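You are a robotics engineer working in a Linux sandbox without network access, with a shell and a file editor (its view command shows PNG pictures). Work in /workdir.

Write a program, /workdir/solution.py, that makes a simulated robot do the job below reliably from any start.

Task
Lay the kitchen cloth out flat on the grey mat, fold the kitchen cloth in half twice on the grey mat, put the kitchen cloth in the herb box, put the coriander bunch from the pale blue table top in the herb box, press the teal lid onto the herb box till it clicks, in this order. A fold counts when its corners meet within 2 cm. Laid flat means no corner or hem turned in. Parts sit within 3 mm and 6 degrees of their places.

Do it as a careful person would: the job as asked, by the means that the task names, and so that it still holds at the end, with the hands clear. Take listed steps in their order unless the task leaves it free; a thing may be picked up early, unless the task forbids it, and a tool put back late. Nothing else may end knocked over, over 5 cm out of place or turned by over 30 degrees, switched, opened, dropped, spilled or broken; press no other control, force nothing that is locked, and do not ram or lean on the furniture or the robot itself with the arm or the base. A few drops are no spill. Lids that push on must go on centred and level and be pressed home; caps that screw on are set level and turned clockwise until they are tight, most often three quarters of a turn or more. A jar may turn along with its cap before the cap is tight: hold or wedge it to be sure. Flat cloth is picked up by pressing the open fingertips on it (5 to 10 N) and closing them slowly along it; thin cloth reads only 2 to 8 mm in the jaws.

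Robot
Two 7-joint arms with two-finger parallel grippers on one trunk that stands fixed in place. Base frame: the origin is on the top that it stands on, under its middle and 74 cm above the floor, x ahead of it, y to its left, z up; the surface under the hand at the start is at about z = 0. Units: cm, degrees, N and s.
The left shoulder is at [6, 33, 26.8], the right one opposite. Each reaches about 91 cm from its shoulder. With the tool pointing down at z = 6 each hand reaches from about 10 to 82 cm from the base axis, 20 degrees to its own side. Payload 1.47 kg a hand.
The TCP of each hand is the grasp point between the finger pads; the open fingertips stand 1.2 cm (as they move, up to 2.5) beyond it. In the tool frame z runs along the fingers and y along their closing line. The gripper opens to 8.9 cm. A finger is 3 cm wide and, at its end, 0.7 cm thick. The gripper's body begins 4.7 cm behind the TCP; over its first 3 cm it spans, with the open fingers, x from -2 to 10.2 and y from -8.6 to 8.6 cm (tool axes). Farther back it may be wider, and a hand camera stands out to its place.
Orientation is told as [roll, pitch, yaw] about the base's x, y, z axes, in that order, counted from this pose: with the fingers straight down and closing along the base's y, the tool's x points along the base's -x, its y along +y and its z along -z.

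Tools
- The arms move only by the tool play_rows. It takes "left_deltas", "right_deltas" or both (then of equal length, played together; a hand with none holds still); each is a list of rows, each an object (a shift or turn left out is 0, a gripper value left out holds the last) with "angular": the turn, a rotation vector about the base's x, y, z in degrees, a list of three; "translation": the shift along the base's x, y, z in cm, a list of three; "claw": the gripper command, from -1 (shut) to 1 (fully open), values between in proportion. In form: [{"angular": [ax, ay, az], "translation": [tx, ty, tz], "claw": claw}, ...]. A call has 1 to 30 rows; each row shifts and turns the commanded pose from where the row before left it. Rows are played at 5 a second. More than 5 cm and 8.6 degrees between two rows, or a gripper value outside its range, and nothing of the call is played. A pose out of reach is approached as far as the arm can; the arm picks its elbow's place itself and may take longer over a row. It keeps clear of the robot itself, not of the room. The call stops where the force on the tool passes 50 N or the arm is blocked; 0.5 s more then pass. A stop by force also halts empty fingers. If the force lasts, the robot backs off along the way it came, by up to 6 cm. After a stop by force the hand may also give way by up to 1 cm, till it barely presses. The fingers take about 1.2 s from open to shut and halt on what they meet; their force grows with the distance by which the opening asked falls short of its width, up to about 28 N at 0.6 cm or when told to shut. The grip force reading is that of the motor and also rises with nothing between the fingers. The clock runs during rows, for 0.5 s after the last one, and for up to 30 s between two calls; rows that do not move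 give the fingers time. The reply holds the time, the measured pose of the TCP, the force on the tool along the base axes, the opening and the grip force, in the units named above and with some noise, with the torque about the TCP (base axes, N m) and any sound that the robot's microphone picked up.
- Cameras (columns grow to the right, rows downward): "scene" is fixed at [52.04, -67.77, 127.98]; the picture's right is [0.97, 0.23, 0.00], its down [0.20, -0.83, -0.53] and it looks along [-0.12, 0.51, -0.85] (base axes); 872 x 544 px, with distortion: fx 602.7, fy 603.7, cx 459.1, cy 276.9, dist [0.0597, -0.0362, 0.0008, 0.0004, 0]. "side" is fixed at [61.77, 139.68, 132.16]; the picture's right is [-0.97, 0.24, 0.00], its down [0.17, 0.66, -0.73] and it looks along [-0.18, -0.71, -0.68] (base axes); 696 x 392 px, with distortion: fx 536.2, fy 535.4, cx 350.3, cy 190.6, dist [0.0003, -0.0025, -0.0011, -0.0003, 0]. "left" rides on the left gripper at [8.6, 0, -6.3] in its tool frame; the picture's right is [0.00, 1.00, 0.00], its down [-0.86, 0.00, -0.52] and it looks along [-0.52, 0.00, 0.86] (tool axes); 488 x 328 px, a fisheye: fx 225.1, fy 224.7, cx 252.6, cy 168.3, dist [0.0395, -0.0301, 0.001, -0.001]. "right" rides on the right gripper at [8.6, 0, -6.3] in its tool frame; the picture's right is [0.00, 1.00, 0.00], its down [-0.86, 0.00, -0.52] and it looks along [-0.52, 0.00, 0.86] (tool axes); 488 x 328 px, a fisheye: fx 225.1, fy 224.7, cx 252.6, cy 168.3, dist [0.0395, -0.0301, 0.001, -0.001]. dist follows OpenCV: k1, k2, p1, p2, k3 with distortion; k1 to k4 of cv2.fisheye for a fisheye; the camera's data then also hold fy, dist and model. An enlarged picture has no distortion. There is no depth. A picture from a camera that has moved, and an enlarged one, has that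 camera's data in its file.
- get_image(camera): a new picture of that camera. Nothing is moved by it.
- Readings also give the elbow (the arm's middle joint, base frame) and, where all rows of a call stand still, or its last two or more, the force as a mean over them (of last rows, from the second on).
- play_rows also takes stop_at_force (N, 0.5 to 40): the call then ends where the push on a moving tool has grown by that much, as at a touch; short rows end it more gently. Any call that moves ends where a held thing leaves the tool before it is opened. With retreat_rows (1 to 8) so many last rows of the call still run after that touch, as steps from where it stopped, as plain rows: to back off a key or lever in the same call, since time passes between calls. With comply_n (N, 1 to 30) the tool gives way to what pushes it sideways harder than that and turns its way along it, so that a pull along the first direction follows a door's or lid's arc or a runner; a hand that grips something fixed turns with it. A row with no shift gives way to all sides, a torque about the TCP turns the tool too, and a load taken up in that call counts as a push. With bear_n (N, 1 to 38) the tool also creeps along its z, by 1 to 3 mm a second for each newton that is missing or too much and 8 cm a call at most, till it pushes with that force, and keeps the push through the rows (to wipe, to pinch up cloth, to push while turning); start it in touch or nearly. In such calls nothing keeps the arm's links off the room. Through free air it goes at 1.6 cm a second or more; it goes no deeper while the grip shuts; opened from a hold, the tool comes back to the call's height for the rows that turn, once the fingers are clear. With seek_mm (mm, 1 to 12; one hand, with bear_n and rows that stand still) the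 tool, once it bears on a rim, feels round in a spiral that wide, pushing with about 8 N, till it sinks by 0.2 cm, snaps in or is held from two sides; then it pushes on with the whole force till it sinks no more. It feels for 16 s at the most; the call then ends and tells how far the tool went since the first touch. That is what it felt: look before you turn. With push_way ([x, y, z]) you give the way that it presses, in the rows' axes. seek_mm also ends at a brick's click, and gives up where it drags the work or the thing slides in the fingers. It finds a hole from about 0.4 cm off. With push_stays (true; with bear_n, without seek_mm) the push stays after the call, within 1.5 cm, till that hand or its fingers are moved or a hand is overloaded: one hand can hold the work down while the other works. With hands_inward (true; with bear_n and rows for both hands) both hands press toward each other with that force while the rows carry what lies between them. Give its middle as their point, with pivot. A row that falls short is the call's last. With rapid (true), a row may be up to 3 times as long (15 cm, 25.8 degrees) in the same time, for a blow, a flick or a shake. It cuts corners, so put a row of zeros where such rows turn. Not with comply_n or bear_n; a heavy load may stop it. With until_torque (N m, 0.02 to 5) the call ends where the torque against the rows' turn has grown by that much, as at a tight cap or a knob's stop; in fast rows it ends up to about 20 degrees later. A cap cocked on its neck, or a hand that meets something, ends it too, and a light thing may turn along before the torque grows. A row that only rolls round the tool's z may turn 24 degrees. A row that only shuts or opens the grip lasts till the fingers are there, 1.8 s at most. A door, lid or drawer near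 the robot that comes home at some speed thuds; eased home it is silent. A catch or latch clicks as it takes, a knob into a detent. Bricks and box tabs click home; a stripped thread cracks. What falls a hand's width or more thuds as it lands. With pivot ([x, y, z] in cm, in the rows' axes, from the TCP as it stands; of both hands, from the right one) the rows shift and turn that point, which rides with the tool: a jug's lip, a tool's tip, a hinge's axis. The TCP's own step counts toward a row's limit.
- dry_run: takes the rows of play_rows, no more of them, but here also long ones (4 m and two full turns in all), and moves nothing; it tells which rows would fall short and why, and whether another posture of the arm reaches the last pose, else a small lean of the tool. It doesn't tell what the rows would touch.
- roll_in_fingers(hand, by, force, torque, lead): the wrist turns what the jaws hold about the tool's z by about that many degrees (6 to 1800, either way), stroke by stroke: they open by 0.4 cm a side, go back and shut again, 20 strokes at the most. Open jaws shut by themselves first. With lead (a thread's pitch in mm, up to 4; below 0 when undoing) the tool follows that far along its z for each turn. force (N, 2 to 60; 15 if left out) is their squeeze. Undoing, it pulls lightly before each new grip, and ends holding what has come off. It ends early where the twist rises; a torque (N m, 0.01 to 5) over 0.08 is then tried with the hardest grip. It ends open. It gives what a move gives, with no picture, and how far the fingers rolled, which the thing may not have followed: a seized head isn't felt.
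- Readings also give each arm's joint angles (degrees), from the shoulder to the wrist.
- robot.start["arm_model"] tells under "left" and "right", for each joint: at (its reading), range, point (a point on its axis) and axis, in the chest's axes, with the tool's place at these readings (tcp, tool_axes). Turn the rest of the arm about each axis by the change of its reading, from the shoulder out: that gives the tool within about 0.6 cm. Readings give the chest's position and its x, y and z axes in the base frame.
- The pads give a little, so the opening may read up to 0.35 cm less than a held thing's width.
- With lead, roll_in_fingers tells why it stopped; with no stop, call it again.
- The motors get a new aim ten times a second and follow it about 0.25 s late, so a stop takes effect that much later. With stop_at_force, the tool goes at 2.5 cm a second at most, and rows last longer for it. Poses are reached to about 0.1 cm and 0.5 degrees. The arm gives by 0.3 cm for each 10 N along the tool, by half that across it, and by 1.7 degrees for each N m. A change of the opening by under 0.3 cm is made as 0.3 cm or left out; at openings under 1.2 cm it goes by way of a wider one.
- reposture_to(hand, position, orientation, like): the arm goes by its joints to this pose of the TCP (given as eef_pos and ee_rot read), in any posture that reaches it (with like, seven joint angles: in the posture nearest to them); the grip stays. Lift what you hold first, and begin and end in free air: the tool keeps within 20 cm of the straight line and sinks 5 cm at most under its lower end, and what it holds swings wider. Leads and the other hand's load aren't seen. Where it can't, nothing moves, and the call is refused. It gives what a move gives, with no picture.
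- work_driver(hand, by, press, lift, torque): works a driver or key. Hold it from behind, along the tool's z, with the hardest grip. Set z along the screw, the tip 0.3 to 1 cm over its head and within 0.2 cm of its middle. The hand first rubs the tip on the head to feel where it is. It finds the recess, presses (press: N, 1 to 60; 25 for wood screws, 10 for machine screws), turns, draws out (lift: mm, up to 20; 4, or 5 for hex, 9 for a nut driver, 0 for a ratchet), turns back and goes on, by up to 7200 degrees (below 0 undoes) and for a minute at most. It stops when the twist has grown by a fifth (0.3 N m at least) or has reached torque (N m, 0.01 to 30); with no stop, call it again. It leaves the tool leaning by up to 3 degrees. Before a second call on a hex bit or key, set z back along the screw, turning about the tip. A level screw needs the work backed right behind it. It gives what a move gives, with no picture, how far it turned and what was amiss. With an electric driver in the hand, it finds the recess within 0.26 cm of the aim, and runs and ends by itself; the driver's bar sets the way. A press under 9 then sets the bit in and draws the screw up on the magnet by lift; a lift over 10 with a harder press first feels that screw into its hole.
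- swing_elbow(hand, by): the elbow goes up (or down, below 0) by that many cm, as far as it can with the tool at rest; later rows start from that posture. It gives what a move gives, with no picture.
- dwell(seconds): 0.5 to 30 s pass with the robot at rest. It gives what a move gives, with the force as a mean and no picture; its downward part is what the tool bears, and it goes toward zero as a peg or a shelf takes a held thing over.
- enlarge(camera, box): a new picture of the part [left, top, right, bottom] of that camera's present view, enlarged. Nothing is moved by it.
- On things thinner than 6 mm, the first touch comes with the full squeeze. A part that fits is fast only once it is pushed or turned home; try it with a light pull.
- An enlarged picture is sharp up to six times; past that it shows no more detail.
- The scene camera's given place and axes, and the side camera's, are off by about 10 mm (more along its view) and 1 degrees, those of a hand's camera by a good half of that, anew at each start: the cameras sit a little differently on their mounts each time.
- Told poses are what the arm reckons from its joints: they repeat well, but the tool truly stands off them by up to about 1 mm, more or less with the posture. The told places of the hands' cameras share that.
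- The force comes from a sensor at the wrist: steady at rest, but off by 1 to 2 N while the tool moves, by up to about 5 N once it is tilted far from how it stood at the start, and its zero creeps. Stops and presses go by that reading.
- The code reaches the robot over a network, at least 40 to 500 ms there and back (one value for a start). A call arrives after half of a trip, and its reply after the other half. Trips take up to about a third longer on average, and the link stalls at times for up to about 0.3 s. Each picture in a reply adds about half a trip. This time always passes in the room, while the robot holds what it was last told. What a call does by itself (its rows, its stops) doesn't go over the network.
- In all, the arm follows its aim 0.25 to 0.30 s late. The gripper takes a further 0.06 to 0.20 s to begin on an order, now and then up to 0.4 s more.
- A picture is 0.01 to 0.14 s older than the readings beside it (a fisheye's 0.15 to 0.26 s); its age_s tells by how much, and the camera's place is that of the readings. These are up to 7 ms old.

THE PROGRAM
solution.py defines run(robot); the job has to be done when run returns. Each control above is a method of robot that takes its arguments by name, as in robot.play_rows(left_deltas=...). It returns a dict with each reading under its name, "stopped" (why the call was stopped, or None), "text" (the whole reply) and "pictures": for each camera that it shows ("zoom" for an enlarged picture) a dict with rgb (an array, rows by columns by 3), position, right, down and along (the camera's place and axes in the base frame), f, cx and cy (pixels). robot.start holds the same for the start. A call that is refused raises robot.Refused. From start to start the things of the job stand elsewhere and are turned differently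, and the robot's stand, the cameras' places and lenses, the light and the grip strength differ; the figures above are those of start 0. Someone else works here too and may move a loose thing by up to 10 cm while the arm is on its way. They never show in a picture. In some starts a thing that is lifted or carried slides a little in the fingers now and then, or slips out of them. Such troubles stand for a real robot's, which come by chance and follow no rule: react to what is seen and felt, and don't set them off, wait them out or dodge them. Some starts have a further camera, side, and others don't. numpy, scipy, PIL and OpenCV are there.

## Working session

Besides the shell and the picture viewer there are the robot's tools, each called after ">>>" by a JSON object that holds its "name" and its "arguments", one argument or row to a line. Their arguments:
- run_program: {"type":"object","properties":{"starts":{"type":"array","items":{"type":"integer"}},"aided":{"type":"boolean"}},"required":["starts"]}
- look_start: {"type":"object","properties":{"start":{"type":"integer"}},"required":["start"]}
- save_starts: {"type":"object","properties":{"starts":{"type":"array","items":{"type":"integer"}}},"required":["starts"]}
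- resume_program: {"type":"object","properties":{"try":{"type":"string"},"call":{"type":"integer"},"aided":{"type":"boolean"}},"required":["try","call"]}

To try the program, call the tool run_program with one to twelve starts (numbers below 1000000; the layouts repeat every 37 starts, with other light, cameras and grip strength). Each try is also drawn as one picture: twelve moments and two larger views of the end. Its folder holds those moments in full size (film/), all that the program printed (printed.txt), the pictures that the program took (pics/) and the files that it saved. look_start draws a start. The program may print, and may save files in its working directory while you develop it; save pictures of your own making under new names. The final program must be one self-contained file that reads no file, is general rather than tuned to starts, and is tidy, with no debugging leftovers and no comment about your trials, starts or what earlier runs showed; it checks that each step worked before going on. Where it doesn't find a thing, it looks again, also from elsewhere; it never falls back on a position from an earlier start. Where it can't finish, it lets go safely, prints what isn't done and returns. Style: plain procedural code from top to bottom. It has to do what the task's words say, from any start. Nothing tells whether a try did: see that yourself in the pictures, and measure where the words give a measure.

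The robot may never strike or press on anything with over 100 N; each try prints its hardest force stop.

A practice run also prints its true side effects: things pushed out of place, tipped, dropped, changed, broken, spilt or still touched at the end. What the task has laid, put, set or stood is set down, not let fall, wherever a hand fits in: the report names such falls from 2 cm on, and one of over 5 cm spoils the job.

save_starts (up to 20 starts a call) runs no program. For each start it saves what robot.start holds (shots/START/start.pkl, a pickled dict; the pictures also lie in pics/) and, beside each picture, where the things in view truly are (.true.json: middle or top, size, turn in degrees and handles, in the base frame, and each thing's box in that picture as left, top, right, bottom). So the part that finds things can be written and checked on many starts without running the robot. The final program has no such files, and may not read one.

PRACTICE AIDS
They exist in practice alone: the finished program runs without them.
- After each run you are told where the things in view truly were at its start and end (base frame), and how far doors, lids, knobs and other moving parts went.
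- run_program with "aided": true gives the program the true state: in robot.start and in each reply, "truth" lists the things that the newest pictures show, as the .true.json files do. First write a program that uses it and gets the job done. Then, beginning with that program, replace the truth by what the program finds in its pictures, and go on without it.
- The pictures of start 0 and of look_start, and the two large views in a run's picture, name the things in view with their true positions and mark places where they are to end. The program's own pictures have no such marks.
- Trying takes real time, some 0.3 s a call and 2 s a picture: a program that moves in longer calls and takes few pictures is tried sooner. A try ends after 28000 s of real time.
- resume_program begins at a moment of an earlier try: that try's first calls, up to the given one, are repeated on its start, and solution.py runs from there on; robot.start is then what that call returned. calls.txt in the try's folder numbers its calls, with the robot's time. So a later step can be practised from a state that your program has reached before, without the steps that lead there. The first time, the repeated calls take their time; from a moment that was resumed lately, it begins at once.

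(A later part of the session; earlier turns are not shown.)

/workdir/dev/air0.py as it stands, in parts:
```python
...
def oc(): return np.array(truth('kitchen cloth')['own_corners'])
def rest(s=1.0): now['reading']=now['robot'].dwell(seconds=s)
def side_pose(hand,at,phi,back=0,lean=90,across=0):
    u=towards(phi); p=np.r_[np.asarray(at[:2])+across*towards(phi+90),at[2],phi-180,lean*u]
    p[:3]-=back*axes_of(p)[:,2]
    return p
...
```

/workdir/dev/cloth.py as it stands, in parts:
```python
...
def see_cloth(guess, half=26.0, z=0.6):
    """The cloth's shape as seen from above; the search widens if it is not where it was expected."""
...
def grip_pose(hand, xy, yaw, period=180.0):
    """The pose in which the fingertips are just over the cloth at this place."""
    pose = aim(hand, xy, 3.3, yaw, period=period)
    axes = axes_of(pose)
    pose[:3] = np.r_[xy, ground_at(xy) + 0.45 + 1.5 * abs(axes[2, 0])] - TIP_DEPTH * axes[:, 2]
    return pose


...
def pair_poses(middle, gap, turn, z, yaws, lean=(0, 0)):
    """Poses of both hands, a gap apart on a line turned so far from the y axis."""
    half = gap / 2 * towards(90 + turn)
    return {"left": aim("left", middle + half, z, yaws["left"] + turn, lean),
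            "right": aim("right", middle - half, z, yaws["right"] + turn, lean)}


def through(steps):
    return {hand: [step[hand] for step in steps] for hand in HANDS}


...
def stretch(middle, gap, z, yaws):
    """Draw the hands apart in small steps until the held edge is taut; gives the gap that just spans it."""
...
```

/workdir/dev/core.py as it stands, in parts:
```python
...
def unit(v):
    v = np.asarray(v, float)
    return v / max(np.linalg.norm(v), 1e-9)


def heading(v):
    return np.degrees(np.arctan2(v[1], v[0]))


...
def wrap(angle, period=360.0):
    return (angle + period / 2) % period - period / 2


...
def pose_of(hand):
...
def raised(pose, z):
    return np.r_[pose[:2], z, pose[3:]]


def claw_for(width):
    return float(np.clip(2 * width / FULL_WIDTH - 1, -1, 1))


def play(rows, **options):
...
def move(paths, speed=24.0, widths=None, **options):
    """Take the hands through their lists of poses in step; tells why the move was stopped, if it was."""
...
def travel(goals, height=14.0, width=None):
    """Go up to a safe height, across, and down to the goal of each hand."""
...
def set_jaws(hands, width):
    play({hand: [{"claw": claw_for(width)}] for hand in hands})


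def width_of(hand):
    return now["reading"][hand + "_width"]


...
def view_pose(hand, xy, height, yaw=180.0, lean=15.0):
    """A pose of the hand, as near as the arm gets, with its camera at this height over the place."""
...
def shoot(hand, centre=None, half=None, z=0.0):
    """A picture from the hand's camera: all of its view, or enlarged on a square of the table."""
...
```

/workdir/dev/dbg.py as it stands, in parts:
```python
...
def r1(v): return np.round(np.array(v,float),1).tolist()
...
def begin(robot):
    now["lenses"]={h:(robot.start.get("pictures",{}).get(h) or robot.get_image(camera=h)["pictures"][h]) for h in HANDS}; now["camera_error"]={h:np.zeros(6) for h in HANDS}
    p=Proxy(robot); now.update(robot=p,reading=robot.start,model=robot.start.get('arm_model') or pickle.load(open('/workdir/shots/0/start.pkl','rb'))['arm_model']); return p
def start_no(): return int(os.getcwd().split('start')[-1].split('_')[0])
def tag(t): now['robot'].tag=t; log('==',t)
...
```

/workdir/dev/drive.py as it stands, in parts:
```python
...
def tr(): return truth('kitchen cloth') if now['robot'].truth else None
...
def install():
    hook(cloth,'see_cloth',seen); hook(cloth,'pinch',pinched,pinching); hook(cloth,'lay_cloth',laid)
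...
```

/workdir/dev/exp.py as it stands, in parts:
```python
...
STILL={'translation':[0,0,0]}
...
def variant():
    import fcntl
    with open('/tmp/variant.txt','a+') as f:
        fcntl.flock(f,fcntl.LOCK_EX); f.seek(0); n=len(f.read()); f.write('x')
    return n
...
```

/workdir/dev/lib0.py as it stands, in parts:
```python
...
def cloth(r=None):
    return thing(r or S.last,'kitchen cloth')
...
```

```bash
cd /workdir; cat dev/air0.py; echo ------; cat dev/dbg.py; echo ------; cat solution.py
```

```text
from drive import *
import cloth
def oc(): return np.array(truth('kitchen cloth')['own_corners'])
def rest(s=1.0): now['reading']=now['robot'].dwell(seconds=s)
def side_pose(hand,at,phi,back=0,lean=90,across=0):
    u=towards(phi); p=np.r_[np.asarray(at[:2])+across*towards(phi+90),at[2],phi-180,lean*u]
    p[:3]-=back*axes_of(p)[:,2]
    return p
def views(hand,at,phi,name,up=6):
    for a in (-9,0,9):
        move({hand:[side_pose(hand,np.add(at,[0,0,up]),phi,19,90,a)]}); tag(name); shoot(hand)
def take(hand,phi,name):
    rest(1.5); c=oc(); i=c[:,2].argmin(); tip=c[i]
    views(hand,tip,phi,name); tip=oc()[i]; g=tip+[0,0,2.0]
    move({hand:[side_pose(hand,g,phi,12)]},widths={hand:8.9}); move({hand:[side_pose(hand,g,phi,1.0)]},speed=10)
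    tag(name+'in'); shoot(hand); moved=oc()[i]-tip
    set_jaws([hand],0); tag(name+'shut'); shoot(hand)
    p=pose_of(hand); print(name,i,r1(tip),'moved',r1(moved),'w',width_of(hand),'tip in tool',r1((oc()[i]-p[:3])@axes_of(p)))
def swap(new,centre,top):
    old=other(new); s=1 if new=='right' else -1; phi=90*s
    a,b=pose_of(new),pose_of(old); L=np.linalg.norm(a[:3]-b[:3])/2-2.5; mid0=(a[:3]+b[:3])/2
    P={new:[],old:[]}
    for ang,lean in ((70,85),(40,70),(0,45),(-35,30)):
        k=(90-ang)/125; mid=mid0+(np.r_[centre[0],centre[1]+s*10,top-L*0.57]-mid0)*k
        d=L*np.array([0,s*np.cos(np.radians(ang)),np.sin(np.radians(ang))])
        P[new].append(side_pose(new,mid-d,phi,0,lean)); P[old].append(np.r_[mid+d,b[3:]])
    st=move(P,speed=15); print('swap',st,width_of(new),width_of(old),'%.1f'%(2*L+5))
    set_jaws([old],8.9); p=pose_of(old); move({old:[p+[0,8*s,4,0,0,0]]})
def begin_air():
    pics=survey(); shape=cloth.see_cloth(cloth_places(pics)[0]); m=now['mat']['centre']
    tip=min(shape['tips'],key=lambda t:strain('left',grip_pose('left',tip_grip(t,3),heading(t['inward'])))-t['clean']-np.linalg.norm(t['at']-shape['centre'])/12)
    g=grip_pose('left',tip_grip(tip,3),heading(tip['inward'])); cloth.pinch({'left':g},5.0)
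    c=np.array([34,m[1]+5]); b=bearing('left',c)-180
    move({'left':[aim('left',g,18,g[3]),aim('left',(g[:2]+c)/2,44,(g[3]+b)/2),aim('left',c,53,b)]})
    return c
------
import time,pickle,os,numpy as np,cv2,core
from core import *
LOG={}
def log(*a):
    with open('log.txt','a') as f: print(*a,file=f)
def r1(v): return np.round(np.array(v,float),1).tolist()
class Proxy:
    def __init__(s,robot):
        s.r=robot; s.start=robot.start; s.Refused=robot.Refused; s.n=0; s.last=robot.start; s.truth=robot.start.get('truth'); s.pics=[]; s.tag=''; s.t0=time.time()
    def __getattr__(s,name):
        def f(**k):
            t=time.time(); r=getattr(s.r,name)(**k); s.n+=1
            if r.get('truth'): s.truth=r['truth']
            msg=f'{s.n} {name} w{time.time()-s.t0:.0f}'
            if 'time_s' in r:
                s.last=r; msg+=f" t{r['time_s']} "+' '.join(f'{a}={b}' for a,b in k.items() if not a.endswith('deltas') and a not in('position','orientation','like'))
                for h in HANDS:
                    if h+'_deltas' in k or k.get('hand')==h:
                        msg+=f"\n     {h[0]} n{len(k.get(h+'_deltas',[]))} {r1(r[h+'_eef_pos'])} {np.round(r[h+'_ee_rot']).astype(int).tolist()} F{r1(r[h+'_wrist_force'])} w{r[h+'_width']} q{np.round(r[h+'_joint angles']).astype(int).tolist()}"
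                extra=[l for l in r['text'].split('\n') if not l.startswith(('time_s','left_','right_','chest','left joints','right joints'))]
                if r['stopped']: msg+='\n     STOP '+r['stopped'][:150]
                if extra: msg+='\n     '+' | '.join(extra)[:300]
                c=truth('kitchen cloth',r.get('truth') or [])
                if c: msg+=f"\n     cloth {c['own_corners']} {c['lies_open']} top{c['top_z']}"
            for cam,p in r.get('pictures',{}).items():
                q=dict(p); q['rgb']=cv2.imencode('.png',p['rgb'])[1]
                s.pics.append(dict(n=s.n,tag=s.tag,camera=k.get('camera'),pic=q,truth=r.get('truth'),err=dict(now['camera_error']),reading={a:b for a,b in s.last.items() if a not in('pictures','text','truth')}))
                pickle.dump(s.pics,open('pics.pkl','wb')); msg+=' '+k.get('camera','')+' '+s.tag
            log(msg); return r
        return f
def truth(name,lst=None,key='centre'):
    for t in (now['robot'].truth if lst is None else lst):
        if t['name']==name and key in t: return t
def begin(robot):
    now["lenses"]={h:(robot.start.get("pictures",{}).get(h) or robot.get_image(camera=h)["pictures"][h]) for h in HANDS}; now["camera_error"]={h:np.zeros(6) for h in HANDS}
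    p=Proxy(robot); now.update(robot=p,reading=robot.start,model=robot.start.get('arm_model') or pickle.load(open('/workdir/shots/0/start.pkl','rb'))['arm_model']); return p
def start_no(): return int(os.getcwd().split('start')[-1].split('_')[0])
def tag(t): now['robot'].tag=t; log('==',t)
def load(d):
    L=pickle.load(open(d+'/pics.pkl','rb'))
    for e in L: e['pic']['rgb']=cv2.imdecode(e['pic']['rgb'],1)
    return L
def draw(shape,extra=(),name=None,corners=None,scale=1.0):
    v=shape['view']; im=np.ascontiguousarray(np.clip(v['rgb'],0,255).astype(np.uint8)[:,:,::-1]); im[~v['seen']]//=2
    k=scale*0.1/v['step']*0+scale*v['step']/0.1; im=cv2.resize(im,None,fx=k,fy=k); o=v['xy'][0,0]
    def px(p): q=((np.array(p[:2])-o)/v['step']+.5)*k; return int(q[1]),int(q[0])
    cv2.polylines(im,[np.array([px(p) for p in shape['outline'][::3]])],True,(0,255,0),1)
    for t in shape['tips']:
        cv2.line(im,px(t['at']),px(t['at']+1.5*t['inward']),(0,0,0),2)
        cv2.putText(im,'%d/%d'%(t['clean']*100,t['angle']),px(t["at"]-2*t["inward"]-[-.5,3]),0,.62,(255,255,255),2,cv2.LINE_AA)
    for p in extra: cv2.drawMarker(im,px(p),(255,0,255),cv2.MARKER_CROSS,24,3)
    for p in corners if corners is not None else []: cv2.circle(im,px(p),7,(255,0,0),3)
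    cv2.putText(im,'%s A%d %.1fx%.1f'%(name,shape['area'],*shape['size']),(3,24),0,0.8,(0,255,255),2,cv2.LINE_AA)
    return im
def sheet(ims,cols,out='/tmp/m.png',H=None):
    if H: ims=[cv2.resize(im,(int(im.shape[1]*H/im.shape[0]),H),interpolation=cv2.INTER_AREA) for im in ims]
    rows=[np.hstack(ims[i:i+cols]) for i in range(0,len(ims),cols)]
    W=max(r.shape[1] for r in rows)
    cv2.imwrite(out,np.vstack([np.pad(r,((0,0),(0,W-r.shape[1]),(0,0))) for r in rows]))

def hook(mod,name,after=None,before=None):
    f=getattr(mod,name)
    def g(*a,**k):
        if before: before(*a,**k)
        r=f(*a,**k)
        if after: after(r,*a,**k)
        return r
    import sys
    for m in list(sys.modules.values()):
        if getattr(m,'__file__',None) and '/workdir/' in m.__file__ and getattr(m,name,None) is f: setattr(m,name,g)
------
import sys; sys.path.insert(0,'/workdir/dev')
from air0 import *
def run(robot):
    robot=begin(robot); install(); now['reading']=robot.dwell(seconds=.5)
    ym={0:8,2:18,4:8,15:38}[start_no()]; m=np.array([36.4,ym]); now['mat']={'centre':m,'angle':90,'size':np.array([39,35.])}
    a,b=pose_of('left'),pose_of('right'); L=np.linalg.norm(a[:3]-b[:3])/2-2; mid0=(a[:3]+b[:3])/2; mid1=np.array([22,ym,27])
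    P={'left':[],'right':[]}
    for k in (.25,.5,.75,1):
        ang=np.radians(90*(1-k)); mid=mid0+(mid1+[8,0,0]-mid0)*k; d=L*np.array([0,np.cos(ang),-np.sin(ang)])
        P['left'].append(side_pose('left',mid+d,-90,0,90*(1-k))); P['right'].append(side_pose('right',mid-d,90,0,30*(1-k)))
    print(move(P,speed=15))
    yaws={'left':-270,'right':-90}
    gap=cloth.stretch(np.array([30.,ym]),33,27,yaws); print(gap,oc().tolist())
    move(through([pair_poses(np.array([x,ym]),gap,0,z,yaws) for x,z in ((22,24),(27,19),(36,8),(39,4.4),(41,3.5))]),speed=15)
    let_go(HANDS); cloth.see_cloth(m); print(oc().tolist(),tr()['lies_open'])
```

```bash
cd /workdir; cat dev/drive.py dev/study.py dev/exp.py dev/kin.py dev/show.py dev/shapes.py dev/last.py; ls runs | tail -30
```

```text
from dbg import *
import cloth,traceback
from cloth import *
S={'n':0,'shape':None,'line':[]}
def tr(): return truth('kitchen cloth') if now['robot'].truth else None
def save(extra=()):
    sh=S['shape']; T=S['T']
    im=draw(sh,extra,'%d.%d %s'%(start_no(),S['n'],T['lies_open'] if T else ''),T['own_corners'] if T else None)
    cv2.imwrite('shape%02d.png'%S['n'],cv2.resize(im,(520,520))[::-1,::-1][::-1,::-1])
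def seen(r,*a,**k):
    S['n']+=1; S['shape']=r; S['T']=T=tr(); save(); b=r['box']
    log('SEEN',S['n'],'area %.0f'%r['area'],r1(b['size']),'gaps',r1(b['gaps']),'bulge %.1f'%b['bulge'],r1(b['centre']),'%.1f'%b['angle'],T and (T['lies_open'],T['top_z'],T['own_corners']))
    S['line'].append('%.0f'%(r['area']/8.05))
def pinching(g,*a,**k): save([p[:2] for p in g.values()]); S['line'].append('p%d'%len(g))
def pinched(r,g,*a,**k):
    log('PINCH',r,[width_of(h) for h in g])
    if not r: S['line'].append('MISS')
def laid(r,*a,**k):
    if not r: S['line'].append('LOST')
def install():
    hook(cloth,'see_cloth',seen); hook(cloth,'pinch',pinched,pinching); hook(cloth,'lay_cloth',laid)
def finish():
    print(' '.join(S['line']),'t',now['reading']['time_s'],'calls',now['robot'].n)
from drive import *
import cloth
def held(hands):
    return all(abs(width_of(h)-now['shut']-0.03)>0.07 for h in hands) if now['shut'] else all(width_of(h)>0.14 for h in hands)
def stretch2(middle,gap,z,yaws,target):
    def pull(): return (force_on("right")[1] - force_on("left")[1]) / 2
    gap=max(gap,target-7.5)
    if move(through([pair_poses(middle,gap,0,z,yaws)]),speed=8): return None
    slack=pull()
    for _ in range(9):
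        gap+=0.7
        if move(through([pair_poses(middle,gap,0,z,yaws)]),speed=4): return None
        if pull()-slack>0.6: return gap-0.2-(pull()-slack)/3
    return gap
def lay(plan,target,rel):
    start, end, yaws, z = plan["start"], plan["end"], plan["yaws"], plan["hanging"] + 3
    cloth.pinch(plan['grips'],4.2)
    st=move(through(plan["lift"]), speed=15); w=[width_of(h) for h in HANDS]
    gap=not st and stretch2(start,plan['gap']-1,z,yaws,target)
    S['line'].append('(%.2f %.2f %s)'%(*w,'%.1f'%gap if gap else 'LOST'))
    if gap:
        way = unit(end - start)
        slope = ((start + 8 * way, z - 4.5), (end - 6 * way, 8), (end - 3 * way, max(4.4,rel)), (end, rel))
        move(through([pair_poses(middle, gap, 0, height, yaws) for middle, height in slope]), speed=15)
        set_jaws(HANDS,4); move({h:[raised(pose_of(h),12)] for h in HANDS})
    else: let_go(HANDS)
def study(guess,rel):
    tried=[]; count=np.zeros(4)
    for turn in range(7):
        shape=cloth.see_cloth(guess); T=tr(); c=np.array(T['own_corners'])
        if T['lies_open']>0.9 or turn==6: break
        ex={}
        for i in range(4):
            d=[np.linalg.norm(t['at']-c[i,:2]) for t in shape['tips']]
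            if min(d)<1.3: ex[i]=shape['tips'][int(np.argmin(d))]
        on_mat = np.linalg.norm(shape["centre"] - now["mat"]["centre"]) < 20
        opts=[]
        for i in ex:
            for j in ex:
                if i<j and on_mat and np.linalg.norm(ex[i]['at']-ex[j]['at'])>16:
                    L,hang,m={(0,1):(32.2,25,1),(2,3):(32.2,25,1),(1,2):(25,32.2,.8),(0,3):(25,32.2,.8)}.get((i,j),(40.8,20,.3))
                    if abs(np.linalg.norm(now['L01']) -25)<1 and L<40: L,hang,m=hang,L,1.8-m
                    p=plan_lay(shape,[ex[i],ex[j]],hang,2.9)
                    if p['cost']<3: opts.append((m/(1+p['cost']/3)/(1+.3*(count[i]+count[j])),p,L,i,j))
        if opts:
            m,p,L,i,j=max(opts,key=lambda o:o[0]); count[[i,j]]+=1; S['line'].append('L%d%d'%(i,j)); lay(p,L,rel); guess=now["mat"]["centre"] + [3, 0]
        else:
            for t in shape['tips']: t['clean']=0
            for i in ex: ex[i]['clean']=2-count[i]
            guess=trail_cloth(shape,tried)
            for i in ex:
                if ex[i]['at'] is tried[-1]: count[i]+=1; S['line'].append('T%d'%i)
    print(T['lies_open'],T['top_z'],count)
from dbg import *
from cloth import *
def oc(): return np.array(truth('kitchen cloth')['own_corners'])
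STILL={'translation':[0,0,0]}
def widths(hs): return [now['reading'][h+'_width'] for h in hs]
def pinch(g,width,force=6.5):
    if len(g)==2 and gap_between(*[arm_balls(h,g[h]) for h in HANDS])<0: raise Trouble('close')
    move({h:[np.r_[pose_of(h)[:2],max(12,pose_of(h)[2]),pose_of(h)[3:]],np.r_[p[:2],10,p[3:]],p] for h,p in g.items()},widths={h:width for h in g})
    play({h:[STILL]*3+[{'claw':claw_for(w),'translation':[0,0,0.001]} for w in np.linspace(width,0,5)[1:]]+[STILL] for h in g},bear_n=force)
    return widths(g)
def report(name,*a):
    T=truth('kitchen cloth'); print(name,*a,T['lies_open'],T['top_z'],oc().tolist())
def look(name,xy=(40,18),half=20):
    L,R=pose_of('left'),pose_of('right')
    move({'left':[aim('left',L[:2],max(12,L[2]),L[3]),view_pose('left',xy,38)],'right':[aim('right',R[:2],max(12,R[2]),R[3]),aim('right',[38,-10],22,-180)]})
    tag(name); shoot('left',xy,half); report(name)
def variant():
    import fcntl
    with open('/tmp/variant.txt','a+') as f:
        fcntl.flock(f,fcntl.LOCK_EX); f.seek(0); n=len(f.read()); f.write('x')
    return n
def gaps():
    c=oc(); return [round(float(np.linalg.norm(c[i]-c[j])),1) for i,j in((0,1),(3,2),(0,3),(1,2))]
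def scoop(edge,inw,deep,width,force=6.5,z=3.1,yaws=None):
    g={h:aim(h,edge[h]+(deep-width/2)*inw[h],z,heading(inw[h])+90,period=180) for h in edge}
    if yaws: g={h:aim(h,g[h][:2],z,yaws[h],period=360) for h in g}
    if len(g)==2 and gap_between(*[arm_balls(h,g[h]) for h in HANDS])<0: raise Trouble('close')
    move({h:[np.r_[pose_of(h)[:2],max(12,pose_of(h)[2]),pose_of(h)[3:]],np.r_[p[:2],10,p[3:]],p] for h,p in g.items()},widths={h:width for h in g})
    rows={h:[STILL]*3+[{'claw':claw_for(w),'translation':[*(inw[h]*width/8),0]} for w in np.linspace(width,0,5)[1:]]+[STILL] for h in g}
    play(rows,bear_n=force)
    w=widths(g); log('scoop',w,oc().tolist())
    if min(w)<0.12: print('missed',w); raise Trouble('missed')
    return w
def side(name):
    tag(name); now['robot'].enlarge(camera='scene',box=[290,130,610,370])
def close(name,hs=HANDS):
    tag(name)
    for h in hs: now['robot'].enlarge(camera=h,box=[192,170,312,290])
def goto(g,width=None,z=12):
    move({h:[np.r_[pose_of(h)[:2],max(z,pose_of(h)[2]),pose_of(h)[3:]],np.r_[p[:2],z,p[3:]],p] for h,p in g.items()},widths=None if width is None else {h:width for h in g})
def hold(h,xy,yaw=-180,force=10):
    goto({h:aim(h,xy,3.3,yaw)},0); play({h:[STILL]*3},bear_n=force,push_stays=True)
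def wipe(h,a,b,force,z=3.2):
    a,b=np.array(a,float),np.array(b,float)
    goto({h:aim(h,a,z,heading(b-a)+90,period=180)},0); n=int(np.linalg.norm(b-a)/1.2)+1
    play({h:[STILL]*3+[{'translation':[*((b-a)/n),0]}]*n},bear_n=force)
def pinch2(g,width,force=10,shift=None):
    if len(g)==2 and gap_between(*[arm_balls(h,g[h]) for h in HANDS])<0: raise Trouble('close')
    goto(g,width); play({h:[STILL]*2 for h in g},bear_n=force)
    play({h:[{'claw':claw_for(w),'translation':[*(shift[h]/5),0] if shift else [0,0,0.001]} for w in np.linspace(width,0,6)[1:]]+[STILL] for h in g},bear_n=force)
    w=widths(g); log('pinch',w,oc().tolist())
    if min(w)<0.15: print('missed',w); raise Trouble('missed')
    return w
def lowview(name,xy,yaw,h='right',d=16):
    p=aim(h,np.array(xy)+d*towards(yaw),9,yaw,-50*towards(yaw)); goto({h:p},8.9,16); tag(name); shoot(h,xy,9,1)
def spread():
    c=oc(); return round(max(np.linalg.norm(a-b) for a in c for b in c),1),round(max(np.linalg.norm((a-b)[:2]) for a in c for b in c),1)
def look(name,xy=(40,18),half=20):
    L,R=pose_of('left'),pose_of('right')
    move({'left':[np.r_[L[:2],max(14,L[2]),L[3:]],aim('left',L[:2]+[0,3],24,L[3])],'right':[np.r_[R[:2],max(14,R[2]),R[3:]],aim('right',[36,-20],30,-180)]})
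    move({'left':[view_pose('left',xy,38)]})
    tag(name); shoot('left',xy,half); report(name)
def spread():
    c=oc(); return '%.1f %.1f'%(max(np.linalg.norm(a-b) for a in c for b in c),max(np.linalg.norm((a-b)[:2]) for a in c for b in c))
import numpy as np,pickle
from scipy.spatial.transform import Rotation as Rot
s=pickle.load(open('/workdir/shots/0/start.pkl','rb'))
DOWN=np.diag([-1.,1,-1])
def rotation(p): return Rot.from_rotvec([p[5],-p[4],0],degrees=True).as_matrix()@Rot.from_euler('z',p[3],degrees=True).as_matrix()@DOWN
def fk(h,q):
    m=s['arm_model'][h]; R=np.eye(3); t=np.array(s['chest position'],float); pts=[];axs=[]
    for a,p,d in zip(np.array(m['axis']),np.array(m['point']),np.array(q)-m['at']):
        pts.append(R@p+t); axs.append(R@a)
        Q=Rot.from_rotvec(a/np.linalg.norm(a)*d,degrees=True).as_matrix()
        t=t+R@(p-Q@p); R=R@Q
    return R@m['tcp']+t,R@np.array(m['tool_axes']).T,np.array(pts),np.array(axs)
def ik(h,pose):
    m=s['arm_model'][h]; sh=np.array(m['point'][0]); sg=np.sign(m['axis'][0][2])
    az=np.degrees(np.arctan2(pose[1]-sh[1],pose[0]-sh[0]))
    q=np.array([sg*az,10,0,110,0,60,sg*(az-pose[3]-180)],float); Rt=rotation(pose)
    lo,hi=np.array(m['range']).T
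    for i in range(60):
        p,R,pts,axs=fk(h,q)
        e=np.r_[pose[:3]-p,20*Rot.from_matrix(Rt@R.T).as_rotvec()]
        J=np.vstack([np.cross(axs,p-pts).T,20*axs.T]); J[:,2]=0
        dq=np.degrees(J.T@np.linalg.solve(J@J.T+np.eye(6),e))
        q=np.clip(q+np.clip(dq,-15,15),lo,hi)
        if np.linalg.norm(e)<.02: break
    return q,np.linalg.norm(e)
if __name__=='__main__':
    np.set_printoptions(precision=1,suppress=True,linewidth=150)
    s2=pickle.load(open('/workdir/shots/4/start.pkl','rb'))
    for h in('left','right'):
        p,R,pts,axs=fk(h,s2[h+'_joint angles']); print(p,s2[h+'_eef_pos'],pts[3],s2[h+'_elbow'])
    for z in(3,10,20,40,50):
        for r in (12,16,19,22,25,30,40,50,60,65,68,70,72):
            q,e=ik('left',np.array([6+r,33,z,-180,0,0])); print(z,r,q,round(e,1),fk('left',q)[2][3])
    print(ik('right',np.array([36,-5,30,-180,20,0])))
import sys; sys.path.insert(0,'/workdir/dev')
from dbg import *
import glob
# show.py runprefix tags(comma) cols height
pre,tags,cols,H=sys.argv[1],sys.argv[2].split(','),int(sys.argv[3]),int(sys.argv[4])
starts=sys.argv[5].split(',') if len(sys.argv)>5 else None
ims=[]
for d in sorted(sum([glob.glob(f'/workdir/runs/{q}_start*') for q in pre.split('+')],[]),key=lambda d:(int(d.split('start')[-1].split('_')[0]),d)):
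    if starts and d.split('start')[-1] not in starts: continue
    if not os.path.exists(d+'/pics.pkl'): continue
    for e in load(d):
        if 'all' in tags or e['tag'] in tags:
            im=np.ascontiguousarray(e['pic']['rgb'][:,:,::-1]); s=H/im.shape[0]
            im=cv2.resize(im,None,fx=s,fy=s,interpolation=cv2.INTER_AREA if s<1 else cv2.INTER_CUBIC)[:H]
            c=truth('kitchen cloth',e['truth'] or [])
            if c:
                for k,p in enumerate(project(e['pic'],c['own_corners'])*s):
                    if np.abs(p).max()<5000: cv2.circle(im,(int(p[0]),int(p[1])),4,(255,0,0),1)
            cv2.putText(im,f"{d.split('start')[-1]} {e['tag']} {e['n']}",(3,14),0,0.45,(0,255,255),1,cv2.LINE_AA); ims.append(im)
rows=[np.hstack(ims[i:i+cols]) for i in range(0,len(ims),cols)]
W=max(r.shape[1] for r in rows)
cv2.imwrite('/tmp/m.png',np.vstack([np.pad(r,((0,0),(0,W-r.shape[1]),(0,0))) for r in rows]))
import sys,glob,cv2,numpy as np
# shapes.py run H [starts] [slice]
pre,H=sys.argv[1],int(sys.argv[2]); st=sys.argv[3].split(',') if len(sys.argv)>3 and sys.argv[3] else None
sl=eval('slice(%s)'%sys.argv[4]) if len(sys.argv)>4 else slice(0,7)
rows=[]
for d in sorted(sum([glob.glob(f'/workdir/runs/{q}_start*') for q in pre.split('+')],[]),key=lambda d:int(d.split('start')[-1])):
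    if st and d.split('start')[-1] not in st: continue
    ims=[cv2.resize(cv2.imread(f),(H,H),interpolation=cv2.INTER_AREA) for f in sorted(glob.glob(d+'/shape*.png'))[sl]]
    if ims: rows.append(np.hstack(ims))
W=max(r.shape[1] for r in rows)
rows=[np.pad(r,((0,0),(0,W-r.shape[1]),(0,0))) for r in rows]
k=max(1,1900//W); rows+=[rows[0]*0]*(-len(rows)%k)
cv2.imwrite('/tmp/m.png',np.vstack([np.hstack(rows[i:i+k]) for i in range(0,len(rows),k)]))
import sys,glob,os,subprocess
# last.py N tags cols H : show the last N run numbers
nums=sorted({os.path.basename(d)[:3] for d in glob.glob('/workdir/runs/*')})[-int(sys.argv[1]):]
os.execv(sys.executable,[sys.executable,'/workdir/dev/show.py','+'.join(nums)]+sys.argv[2:])
031_start3
032_start2
033_start2
034_start2
035_start2
036_start2
037_start2
038_start2
039_start2
040_start2
041_start2
042_start2
043_start2
044_start0
044_start1
044_start15
044_start2
044_start3
044_start4
044_start5
044_start7
044_start8
045_start0
045_start15
045_start2
045_start3
045_start4
046_start2
047_start4
048_start0
```

View /tmp/m.png

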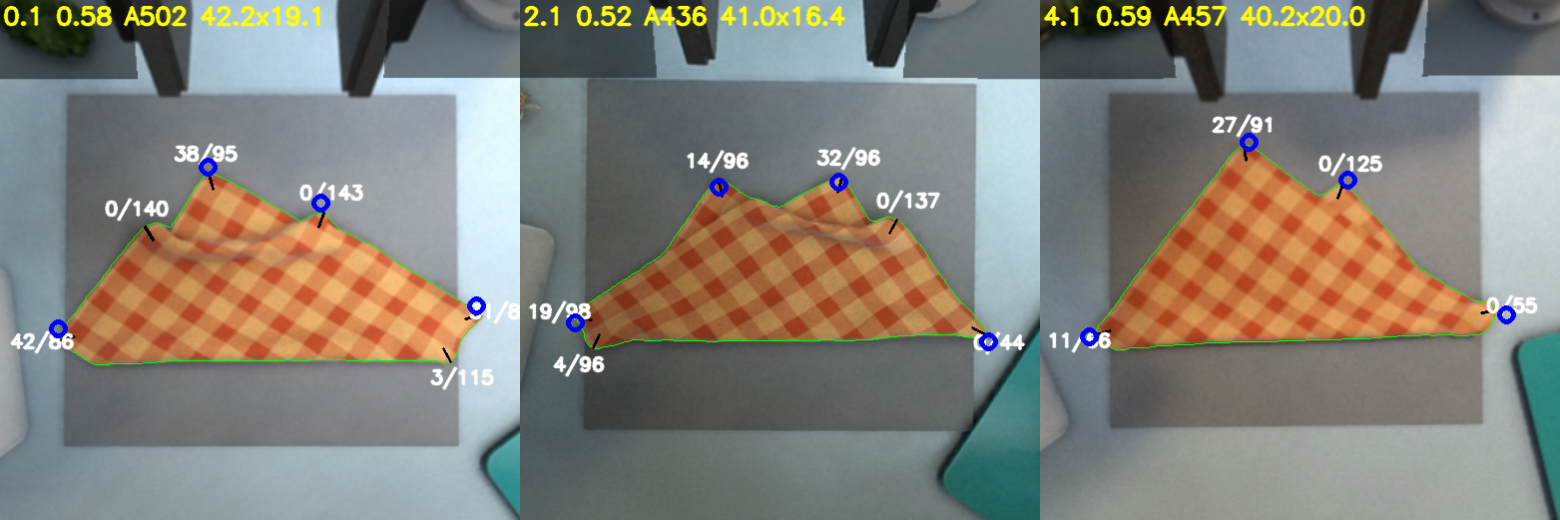

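```bash
cd /workdir; cat > solution.py <<'EOF'
import sys; sys.path.insert(0,'/workdir/dev')
from air0 import *
def run(robot):
    robot=begin(robot); install(); now['reading']=robot.dwell(seconds=.5)
    ym={0:8,2:18,4:8,15:38}[start_no()]; m=np.array([36.4,ym]); now['mat']={'centre':m,'angle':90,'size':np.array([39,35.])}
    yd=ym+3
    a,b=pose_of('left'),pose_of('right'); L=np.linalg.norm(a[:3]-b[:3])/2-2; mid0=(a[:3]+b[:3])/2; mid1=np.array([22,yd,27])
    P={'left':[],'right':[]}
    for k in (.25,.5,.75,1):
        ang=np.radians(90*(1-k)); mid=mid0+(mid1+[8,0,0]-mid0)*k; d=L*np.array([0,np.cos(ang),-np.sin(ang)])
        P['left'].append(side_pose('left',mid+d,-90,0,90*(1-k))); P['right'].append(side_pose('right',mid-d,90,0,30*(1-k)))
    move(P,speed=15)
    yaws={'left':-270,'right':-90}
    gap=cloth.stretch(np.array([30.,yd]),33,27,yaws)
    move(through([pair_poses(np.array([x,yd]),gap,0,z,yaws) for x,z in ((21,27),(27,22),(38,10),(44,5.5),(50,5))]),speed=15)
    set_jaws(['right'],4); p=pose_of('right'); move({'right':[raised(p,16)]})
    travel({'right':view_pose('right',[36,ym-8],36,yaw=-120)}); tag('tri'); shoot('right',[40,ym],22)
    rest(.5); print(gap,oc().tolist(),robot.n)
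EOF
```

```text
(no output)
```

>>> {"name": "resume_program", "arguments": {
  "try": "045_start0",
  "call": 52,
  "aided": true
}}

```text
start 0: the program ran to its end; ended at 128 s after 16 calls; force stops 0; side effects: hb cloth is still touched; picture: runs/049_start0/film.png
truly, at the start (base frame, cm): kitchen cloth middle [22.4, 43.4, 2.2], its own corners [[18.7, 34.4, 0.1], [26.0, 35.6, 0.1], [20.3, 49.4, 0.1], [11.0, 45.9, 0.1]], 24% lying open; grey mat top [36.4, 8.0, 0.3], turned -90.0 degrees; herb box top [46.2, -27.1, 0.4], turned -82.0 degrees; coriander bunch middle [10.9, -16.0, 1.7], turned -116.0 degrees; herb box middle [46.2, -27.1, 3.5], turned -82.0 degrees; herb box lid middle [55.4, 43.7, 1.8], turned 127.0 degrees; rack post middle [40.4, -45.0, 10.1], turned -90.0 degrees; rack post middle [34.4, -45.0, 10.1], turned -90.0 degrees; rack post middle [28.4, -45.0, 10.1], turned -90.0 degrees
truly, at the end (base frame, cm): kitchen cloth middle [47.7, 12.0, 1.0], its own corners [[53.3, -8.7, 0.5], [33.4, 6.4, 1.4], [50.0, 33.1, 2.4], [39.8, 17.2, 0.7]], 57% lying open; grey mat top [36.4, 8.0, 0.3], turned -90.0 degrees; herb box top [46.2, -27.1, 0.4], turned -82.0 degrees; coriander bunch middle [10.9, -16.0, 1.7], turned -116.0 degrees; herb box middle [46.2, -27.1, 3.5], turned -82.0 degrees; herb box lid middle [55.4, 43.7, 1.8], turned 127.0 degrees; rack post middle [34.4, -45.0, 10.1], turned -90.0 degrees; rack post middle [28.4, -45.0, 10.1], turned -90.0 degrees; rack post middle [40.4, -45.0, 10.1], turned -90.0 degrees; rack post middle [22.4, -45.0, 10.1], turned -90.0 degrees
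38.79999999999999 [[53.3, -8.7, 0.5], [33.4, 6.4, 1.4], [50.0, 33.1, 2.4], [39.8, 17.2, 0.7]] 15
```

>>> {"name": "resume_program", "arguments": {
  "try": "045_start2",
  "call": 52,
  "aided": true
}}

```text
start 2: the program ran to its end; ended at 133 s after 16 calls; force stops 0; side effects: hb cloth is still touched; picture: runs/050_start2/film.png
truly, at the start (base frame, cm): kitchen cloth middle [22.8, 50.1, 2.0], its own corners [[19.9, 41.9, 0.1], [29.1, 44.3, 0.1], [22.7, 57.7, 2.6], [11.8, 46.4, 0.1]], 27% lying open; grey mat top [36.4, 18.0, 0.3], turned -90.0 degrees; herb box top [40.3, -17.1, 0.4], turned -103.0 degrees; coriander bunch middle [16.9, -13.6, 1.7], turned 44.0 degrees; herb box middle [40.3, -17.1, 3.5], turned -103.0 degrees; herb box lid middle [54.2, 47.3, 1.8], turned 146.0 degrees
truly, at the end (base frame, cm): kitchen cloth middle [47.7, 21.2, 1.1], its own corners [[52.6, 0.7, 0.7], [37.7, 14.8, 1.2], [50.1, 42.2, 5.6], [34.4, 26.8, 0.5]], 52% lying open; grey mat top [36.4, 18.0, 0.3], turned -90.0 degrees; herb box top [40.3, -17.1, 0.4], turned -103.0 degrees; coriander bunch middle [16.9, -13.6, 1.7], turned 44.0 degrees; herb box middle [40.3, -17.1, 3.5], turned -103.0 degrees; herb box lid middle [54.2, 47.3, 1.8], turned 146.0 degrees; rack post middle [34.4, -35.0, 10.1], turned -90.0 degrees; rack post middle [28.4, -35.0, 10.1], turned -90.0 degrees; rack post middle [40.4, -35.0, 10.1], turned -90.0 degrees; rack post middle [22.4, -35.0, 10.1], turned -90.0 degrees
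38.749999999999986 [[52.6, 0.7, 0.7], [37.7, 14.8, 1.2], [50.1, 42.2, 5.6], [34.4, 26.8, 0.5]] 15
```

>>> {"name": "resume_program", "arguments": {
  "try": "045_start4",
  "call": 52,
  "aided": true
}}

```text
start 4: the program ran to its end; ended at 126 s after 16 calls; force stops 0; side effects: hb cloth is still touched; picture: runs/051_start4/film.png
truly, at the start (base frame, cm): kitchen cloth middle [23.2, 41.8, 1.7], its own corners [[16.8, 34.8, 0.1], [25.2, 31.7, 0.1], [29.5, 47.7, 0.1], [17.4, 52.8, 0.2]], 32% lying open; grey mat top [36.4, 8.0, 0.3], turned -90.0 degrees; herb box top [47.1, -27.7, 0.4], turned 24.0 degrees; coriander bunch middle [10.6, -13.5, 1.7], turned -72.0 degrees; herb box middle [47.1, -27.7, 3.5], turned 24.0 degrees; herb box lid middle [54.4, 41.9, 1.8], turned -167.0 degrees
truly, at the end (base frame, cm): kitchen cloth middle [47.0, 11.4, 0.9], its own corners [[52.8, -9.2, 0.4], [33.1, 5.9, 1.6], [50.1, 32.4, 2.5], [37.8, 15.7, 0.5]], 57% lying open; grey mat top [36.4, 8.0, 0.3], turned -90.0 degrees; herb box top [47.1, -27.7, 0.4], turned 24.0 degrees; coriander bunch middle [10.6, -13.5, 1.7], turned -72.0 degrees; herb box middle [47.1, -27.7, 3.5], turned 24.0 degrees; herb box lid middle [54.4, 41.9, 1.8], turned -167.0 degrees; rack post middle [34.4, -45.0, 10.1], turned -90.0 degrees; rack post middle [28.4, -45.0, 10.1], turned -90.0 degrees; rack post middle [40.4, -45.0, 10.1], turned -90.0 degrees; rack post middle [22.4, -45.0, 10.1], turned -90.0 degrees
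39.29999999999999 [[52.8, -9.2, 0.4], [33.1, 5.9, 1.6], [50.1, 32.4, 2.5], [37.8, 15.7, 0.5]] 15
```

```bash
cd /workdir; python dev/last.py 3 tri 3 420; for d in runs/049* runs/05*; do tail -1 $d/calls.txt | cut -c1-80; done
```

```text
68 128.3 s dwell
68 132.8 s dwell
68 125.8 s dwell
```

View /tmp/m.png

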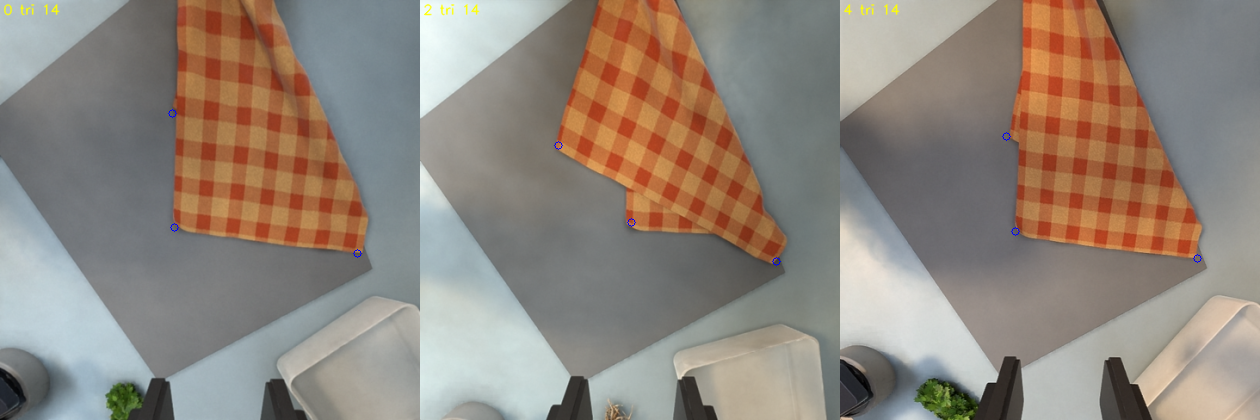

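```bash
cd /workdir; cat > dev/x0.py <<'EOF'
from air0 import *
from exp import variant
def setup(robot):
    robot=begin(robot); install(); now['reading']=robot.dwell(seconds=.5)
    ym={0:8,2:18,4:8,15:38}[start_no()]; m=np.array([36.4,ym]); now['mat']={'centre':m,'angle':90,'size':np.array([39,35.])}
    return m
def pinch3(g,width,shut,force=10):
    travel({h:raised(p,p[2]+3) for h,p in g.items()},width=width); move({h:[p] for h,p in g.items()},speed=8)
    play({h:[STILL]*2 for h in g},bear_n=force)
    play({h:[{'claw':claw_for(w),'translation':[0,0,.001]} for w in np.linspace(width,shut,6)[1:]]+[STILL] for h in g},bear_n=force)
def lay_ab(m,kind,rel,shut=0):
    c=oc(); a=c[:,1].argmax(); b=c[:,0].argmin(); d=[i for i in range(4) if i not in(a,b,(b+2)%4)][0]
    e1,e2=unit((c[a]-c[b])[:2]),unit((c[d]-c[b])[:2]); L=32.2 if np.linalg.norm(c[a]-c[b])>28.5 else 25; H=57.2-L
    if kind=='bis': at=c[b,:2]+2.9*unit(e1+e2); cl=heading(e1+e2)
    else: at=c[b,:2]+2.0*e1+2.8*e2; cl=heading(e2)
    turn=wrap(heading(e1)-90)
    g=aim('right',at,3.3,cl-90,period=180); g=grip_pose('right',at,cl-90)
    pinch3({'right':g},4.4,shut); w=width_of('right')
    yaws={'left':-270,'right':g[3]-turn}
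    A=pose_of('left'); mid=(A[:2]+g[:2])/2; gap=np.linalg.norm(A[:2]-g[:2]); turn=wrap(heading(A[:2]-g[:2])-90)
    end=np.array([m[0]+(2.5 if H<30 else .5)-H/2+2,m[1]]); start=end+[H+2,0]; z=H+3
    st=[]
    for k,zz in((0.05,10),(.3,18),(.7,z-2),(1,z)):
        s=pair_poses(mid+k*(start-mid),gap-2,turn*(1-k),zz,yaws); s['left'][3]=-270; st.append(s)
    print('lift',move(through(st),speed=15),w,[width_of(h) for h in HANDS],r1(g),yaws,L)
    gap=cloth.stretch(start,gap-2.5,z,yaws); print(gap,oc().tolist())
    tag('hang'); now['robot'].enlarge(camera='side' if 'side' in now['robot'].get_image(camera='scene')['text'] else 'scene',box=[250,80,620,420]) if 0 else 0
    way=unit(end-start)
    move(through([pair_poses(p,gap,0,h,yaws) for p,h in((start+8*way,z-4.5),(end-6*way,8),(end-3*way,max(rel,4.4)),(end,rel))]),speed=15)
    set_jaws(HANDS,4.4); move({h:[raised(pose_of(h),12)] for h in HANDS})
    cloth.see_cloth(m); print(kind,rel,tr()['lies_open'],tr()['top_z'],oc().tolist())
EOF
cat > solution.py <<'EOF'
import sys; sys.path.insert(0,'/workdir/dev')
from x0 import *
def run(robot):
    m=setup(robot); v=variant()
    lay_ab(m,['bis','par'][v//3],4.0)
EOF
rm -f /tmp/variant.txt
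```

```text
(no output)
```

>>> {"name": "resume_program", "arguments": {
  "try": "049_start0",
  "call": 68,
  "aided": true
}}

```text
start 0: the program ran to its end; ended at 155 s after 16 calls; force stops 0; side effects: none; picture: runs/052_start0/film.png
truly, at the start (base frame, cm): kitchen cloth middle [22.4, 43.4, 2.2], its own corners [[18.7, 34.4, 0.1], [26.0, 35.6, 0.1], [20.3, 49.4, 0.1], [11.0, 45.9, 0.1]], 24% lying open; grey mat top [36.4, 8.0, 0.3], turned -90.0 degrees; herb box top [46.2, -27.1, 0.4], turned -82.0 degrees; coriander bunch middle [10.9, -16.0, 1.7], turned -116.0 degrees; herb box middle [46.2, -27.1, 3.5], turned -82.0 degrees; herb box lid middle [55.4, 43.7, 1.8], turned 127.0 degrees; rack post middle [40.4, -45.0, 10.1], turned -90.0 degrees; rack post middle [34.4, -45.0, 10.1], turned -90.0 degrees; rack post middle [28.4, -45.0, 10.1], turned -90.0 degrees
truly, at the end (base frame, cm): kitchen cloth middle [37.0, 6.7, 1.1], its own corners [[41.8, -5.3, 0.4], [26.2, -6.8, 0.8], [27.2, 23.7, 0.8], [43.3, 21.2, 0.4]], 76% lying open; grey mat top [36.4, 8.0, 0.3], turned -90.0 degrees; herb box top [46.2, -27.1, 0.4], turned -82.0 degrees; coriander bunch middle [10.9, -16.0, 1.7], turned -116.0 degrees; herb box middle [46.2, -27.1, 3.5], turned -82.0 degrees; herb box lid middle [55.4, 43.7, 1.8], turned 127.0 degrees; rack post middle [34.4, -45.0, 10.1], turned -90.0 degrees; rack post middle [40.4, -45.0, 10.1], turned -90.0 degrees; rack post middle [28.4, -45.0, 10.1], turned -90.0 degrees; rack post middle [22.4, -45.0, 10.1], turned -90.0 degrees; post holder middle [31.4, -45.0, 1.8], turned -90.0 degrees; yellow basket middle [33.4, -59.5, 3.1], turned 0.0 degrees
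lift None 0.25 [0.15, 0.25] [36.3, 6.9, 3.3, -79.5, 0.0, 0.0] {'left': -270, 'right': np.float64(-47.66042337820792)} 32.2
26.781794805461264 [[55.8, -8.5, 6.0], [54.3, -6.3, 24.5], [55.4, 24.3, 25.4], [52.0, 19.9, 11.0]]
bis 4.0 0.76 4.5 [[41.8, -5.3, 0.4], [26.2, -6.8, 0.8], [27.2, 23.7, 0.8], [43.3, 21.2, 0.4]]
```

>>> {"name": "resume_program", "arguments": {
  "try": "050_start2",
  "call": 68,
  "aided": true
}}

```text
start 2: the program ran to its end; ended at 161 s after 17 calls; force stops 0; side effects: none; picture: runs/053_start2/film.png
truly, at the start (base frame, cm): kitchen cloth middle [22.8, 50.1, 2.0], its own corners [[19.9, 41.9, 0.1], [29.1, 44.3, 0.1], [22.7, 57.7, 2.6], [11.8, 46.4, 0.1]], 27% lying open; grey mat top [36.4, 18.0, 0.3], turned -90.0 degrees; herb box top [40.3, -17.1, 0.4], turned -103.0 degrees; coriander bunch middle [16.9, -13.6, 1.7], turned 44.0 degrees; herb box middle [40.3, -17.1, 3.5], turned -103.0 degrees; herb box lid middle [54.2, 47.3, 1.8], turned 146.0 degrees
truly, at the end (base frame, cm): kitchen cloth middle [34.8, 16.3, 0.8], its own corners [[51.8, 4.1, 0.4], [43.8, 27.9, 0.7], [21.9, 29.6, 2.4], [20.9, 6.5, 0.4]], 83% lying open; grey mat top [36.4, 18.0, 0.3], turned -90.0 degrees; herb box top [40.3, -17.1, 0.4], turned -103.0 degrees; coriander bunch middle [16.9, -13.6, 1.7], turned 44.0 degrees; herb box middle [40.3, -17.1, 3.5], turned -103.0 degrees; herb box lid middle [54.2, 47.3, 1.8], turned 146.0 degrees; rack post middle [34.4, -35.0, 10.1], turned -90.0 degrees; rack post middle [40.4, -35.0, 10.1], turned -90.0 degrees; rack post middle [28.4, -35.0, 10.1], turned -90.0 degrees; rack post middle [22.4, -35.0, 10.1], turned -90.0 degrees; post holder middle [31.4, -35.0,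 1.8], turned -90.0 degrees; yellow basket middle [33.4, -49.5, 3.1], turned 0.0 degrees
lift None 0.24 [0.29, 0.24] [37.3, 26.5, 3.2, -95.3, 0.0, 0.0] {'left': -270, 'right': np.float64(-49.77928332158659)} 25
19.15713569018557 [[63.3, 3.1, 6.5], [54.7, 25.4, 7.4], [57.0, 29.7, 35.8], [57.3, 8.0, 31.8]]
bis 4.0 0.83 3.6 [[51.8, 4.1, 0.4], [43.8, 27.9, 0.7], [21.9, 29.6, 2.4], [20.9, 6.5, 0.4]]
```

>>> {"name": "resume_program", "arguments": {
  "try": "051_start4",
  "call": 68,
  "aided": true
}}

```text
start 4: the program ran to its end; ended at 152 s after 16 calls; force stops 0; side effects: none; picture: runs/054_start4/film.png
truly, at the start (base frame, cm): kitchen cloth middle [23.2, 41.8, 1.7], its own corners [[16.8, 34.8, 0.1], [25.2, 31.7, 0.1], [29.5, 47.7, 0.1], [17.4, 52.8, 0.2]], 32% lying open; grey mat top [36.4, 8.0, 0.3], turned -90.0 degrees; herb box top [47.1, -27.7, 0.4], turned 24.0 degrees; coriander bunch middle [10.6, -13.5, 1.7], turned -72.0 degrees; herb box middle [47.1, -27.7, 3.5], turned 24.0 degrees; herb box lid middle [54.4, 41.9, 1.8], turned -167.0 degrees
truly, at the end (base frame, cm): kitchen cloth middle [36.9, 6.4, 1.0], its own corners [[44.7, -9.2, 0.4], [26.0, -7.9, 0.9], [28.2, 23.3, 1.0], [44.4, 22.1, 0.4]], 78% lying open; grey mat top [36.4, 8.0, 0.3], turned -90.0 degrees; herb box top [47.1, -27.7, 0.4], turned 24.0 degrees; coriander bunch middle [10.6, -13.5, 1.7], turned -72.0 degrees; herb box middle [47.1, -27.7, 3.5], turned 24.0 degrees; herb box lid middle [54.4, 41.9, 1.8], turned -167.0 degrees; rack post middle [34.4, -45.0, 10.1], turned -90.0 degrees; rack post middle [40.4, -45.0, 10.1], turned -90.0 degrees; rack post middle [28.4, -45.0, 10.1], turned -90.0 degrees; rack post middle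 [22.4, -45.0, 10.1], turned -90.0 degrees; post holder middle [31.4, -45.0, 1.8], turned -90.0 degrees; yellow basket middle [33.4, -59.5, 3.1], turned 0.0 degrees
lift None 0.28 [0.24, 0.24] [36.0, 6.4, 3.2, -80.1, 0.0, 0.0] {'left': -270, 'right': np.float64(-47.394759239474524)} 32.2
27.775641206540172 [[56.6, -9.5, 5.3], [54.3, -7.0, 24.6], [55.3, 23.5, 25.4], [52.6, 19.5, 8.0]]
bis 4.0 0.78 3.7 [[44.7, -9.2, 0.4], [26.0, -7.9, 0.9], [28.2, 23.3, 1.0], [44.4, 22.1, 0.4]]
```

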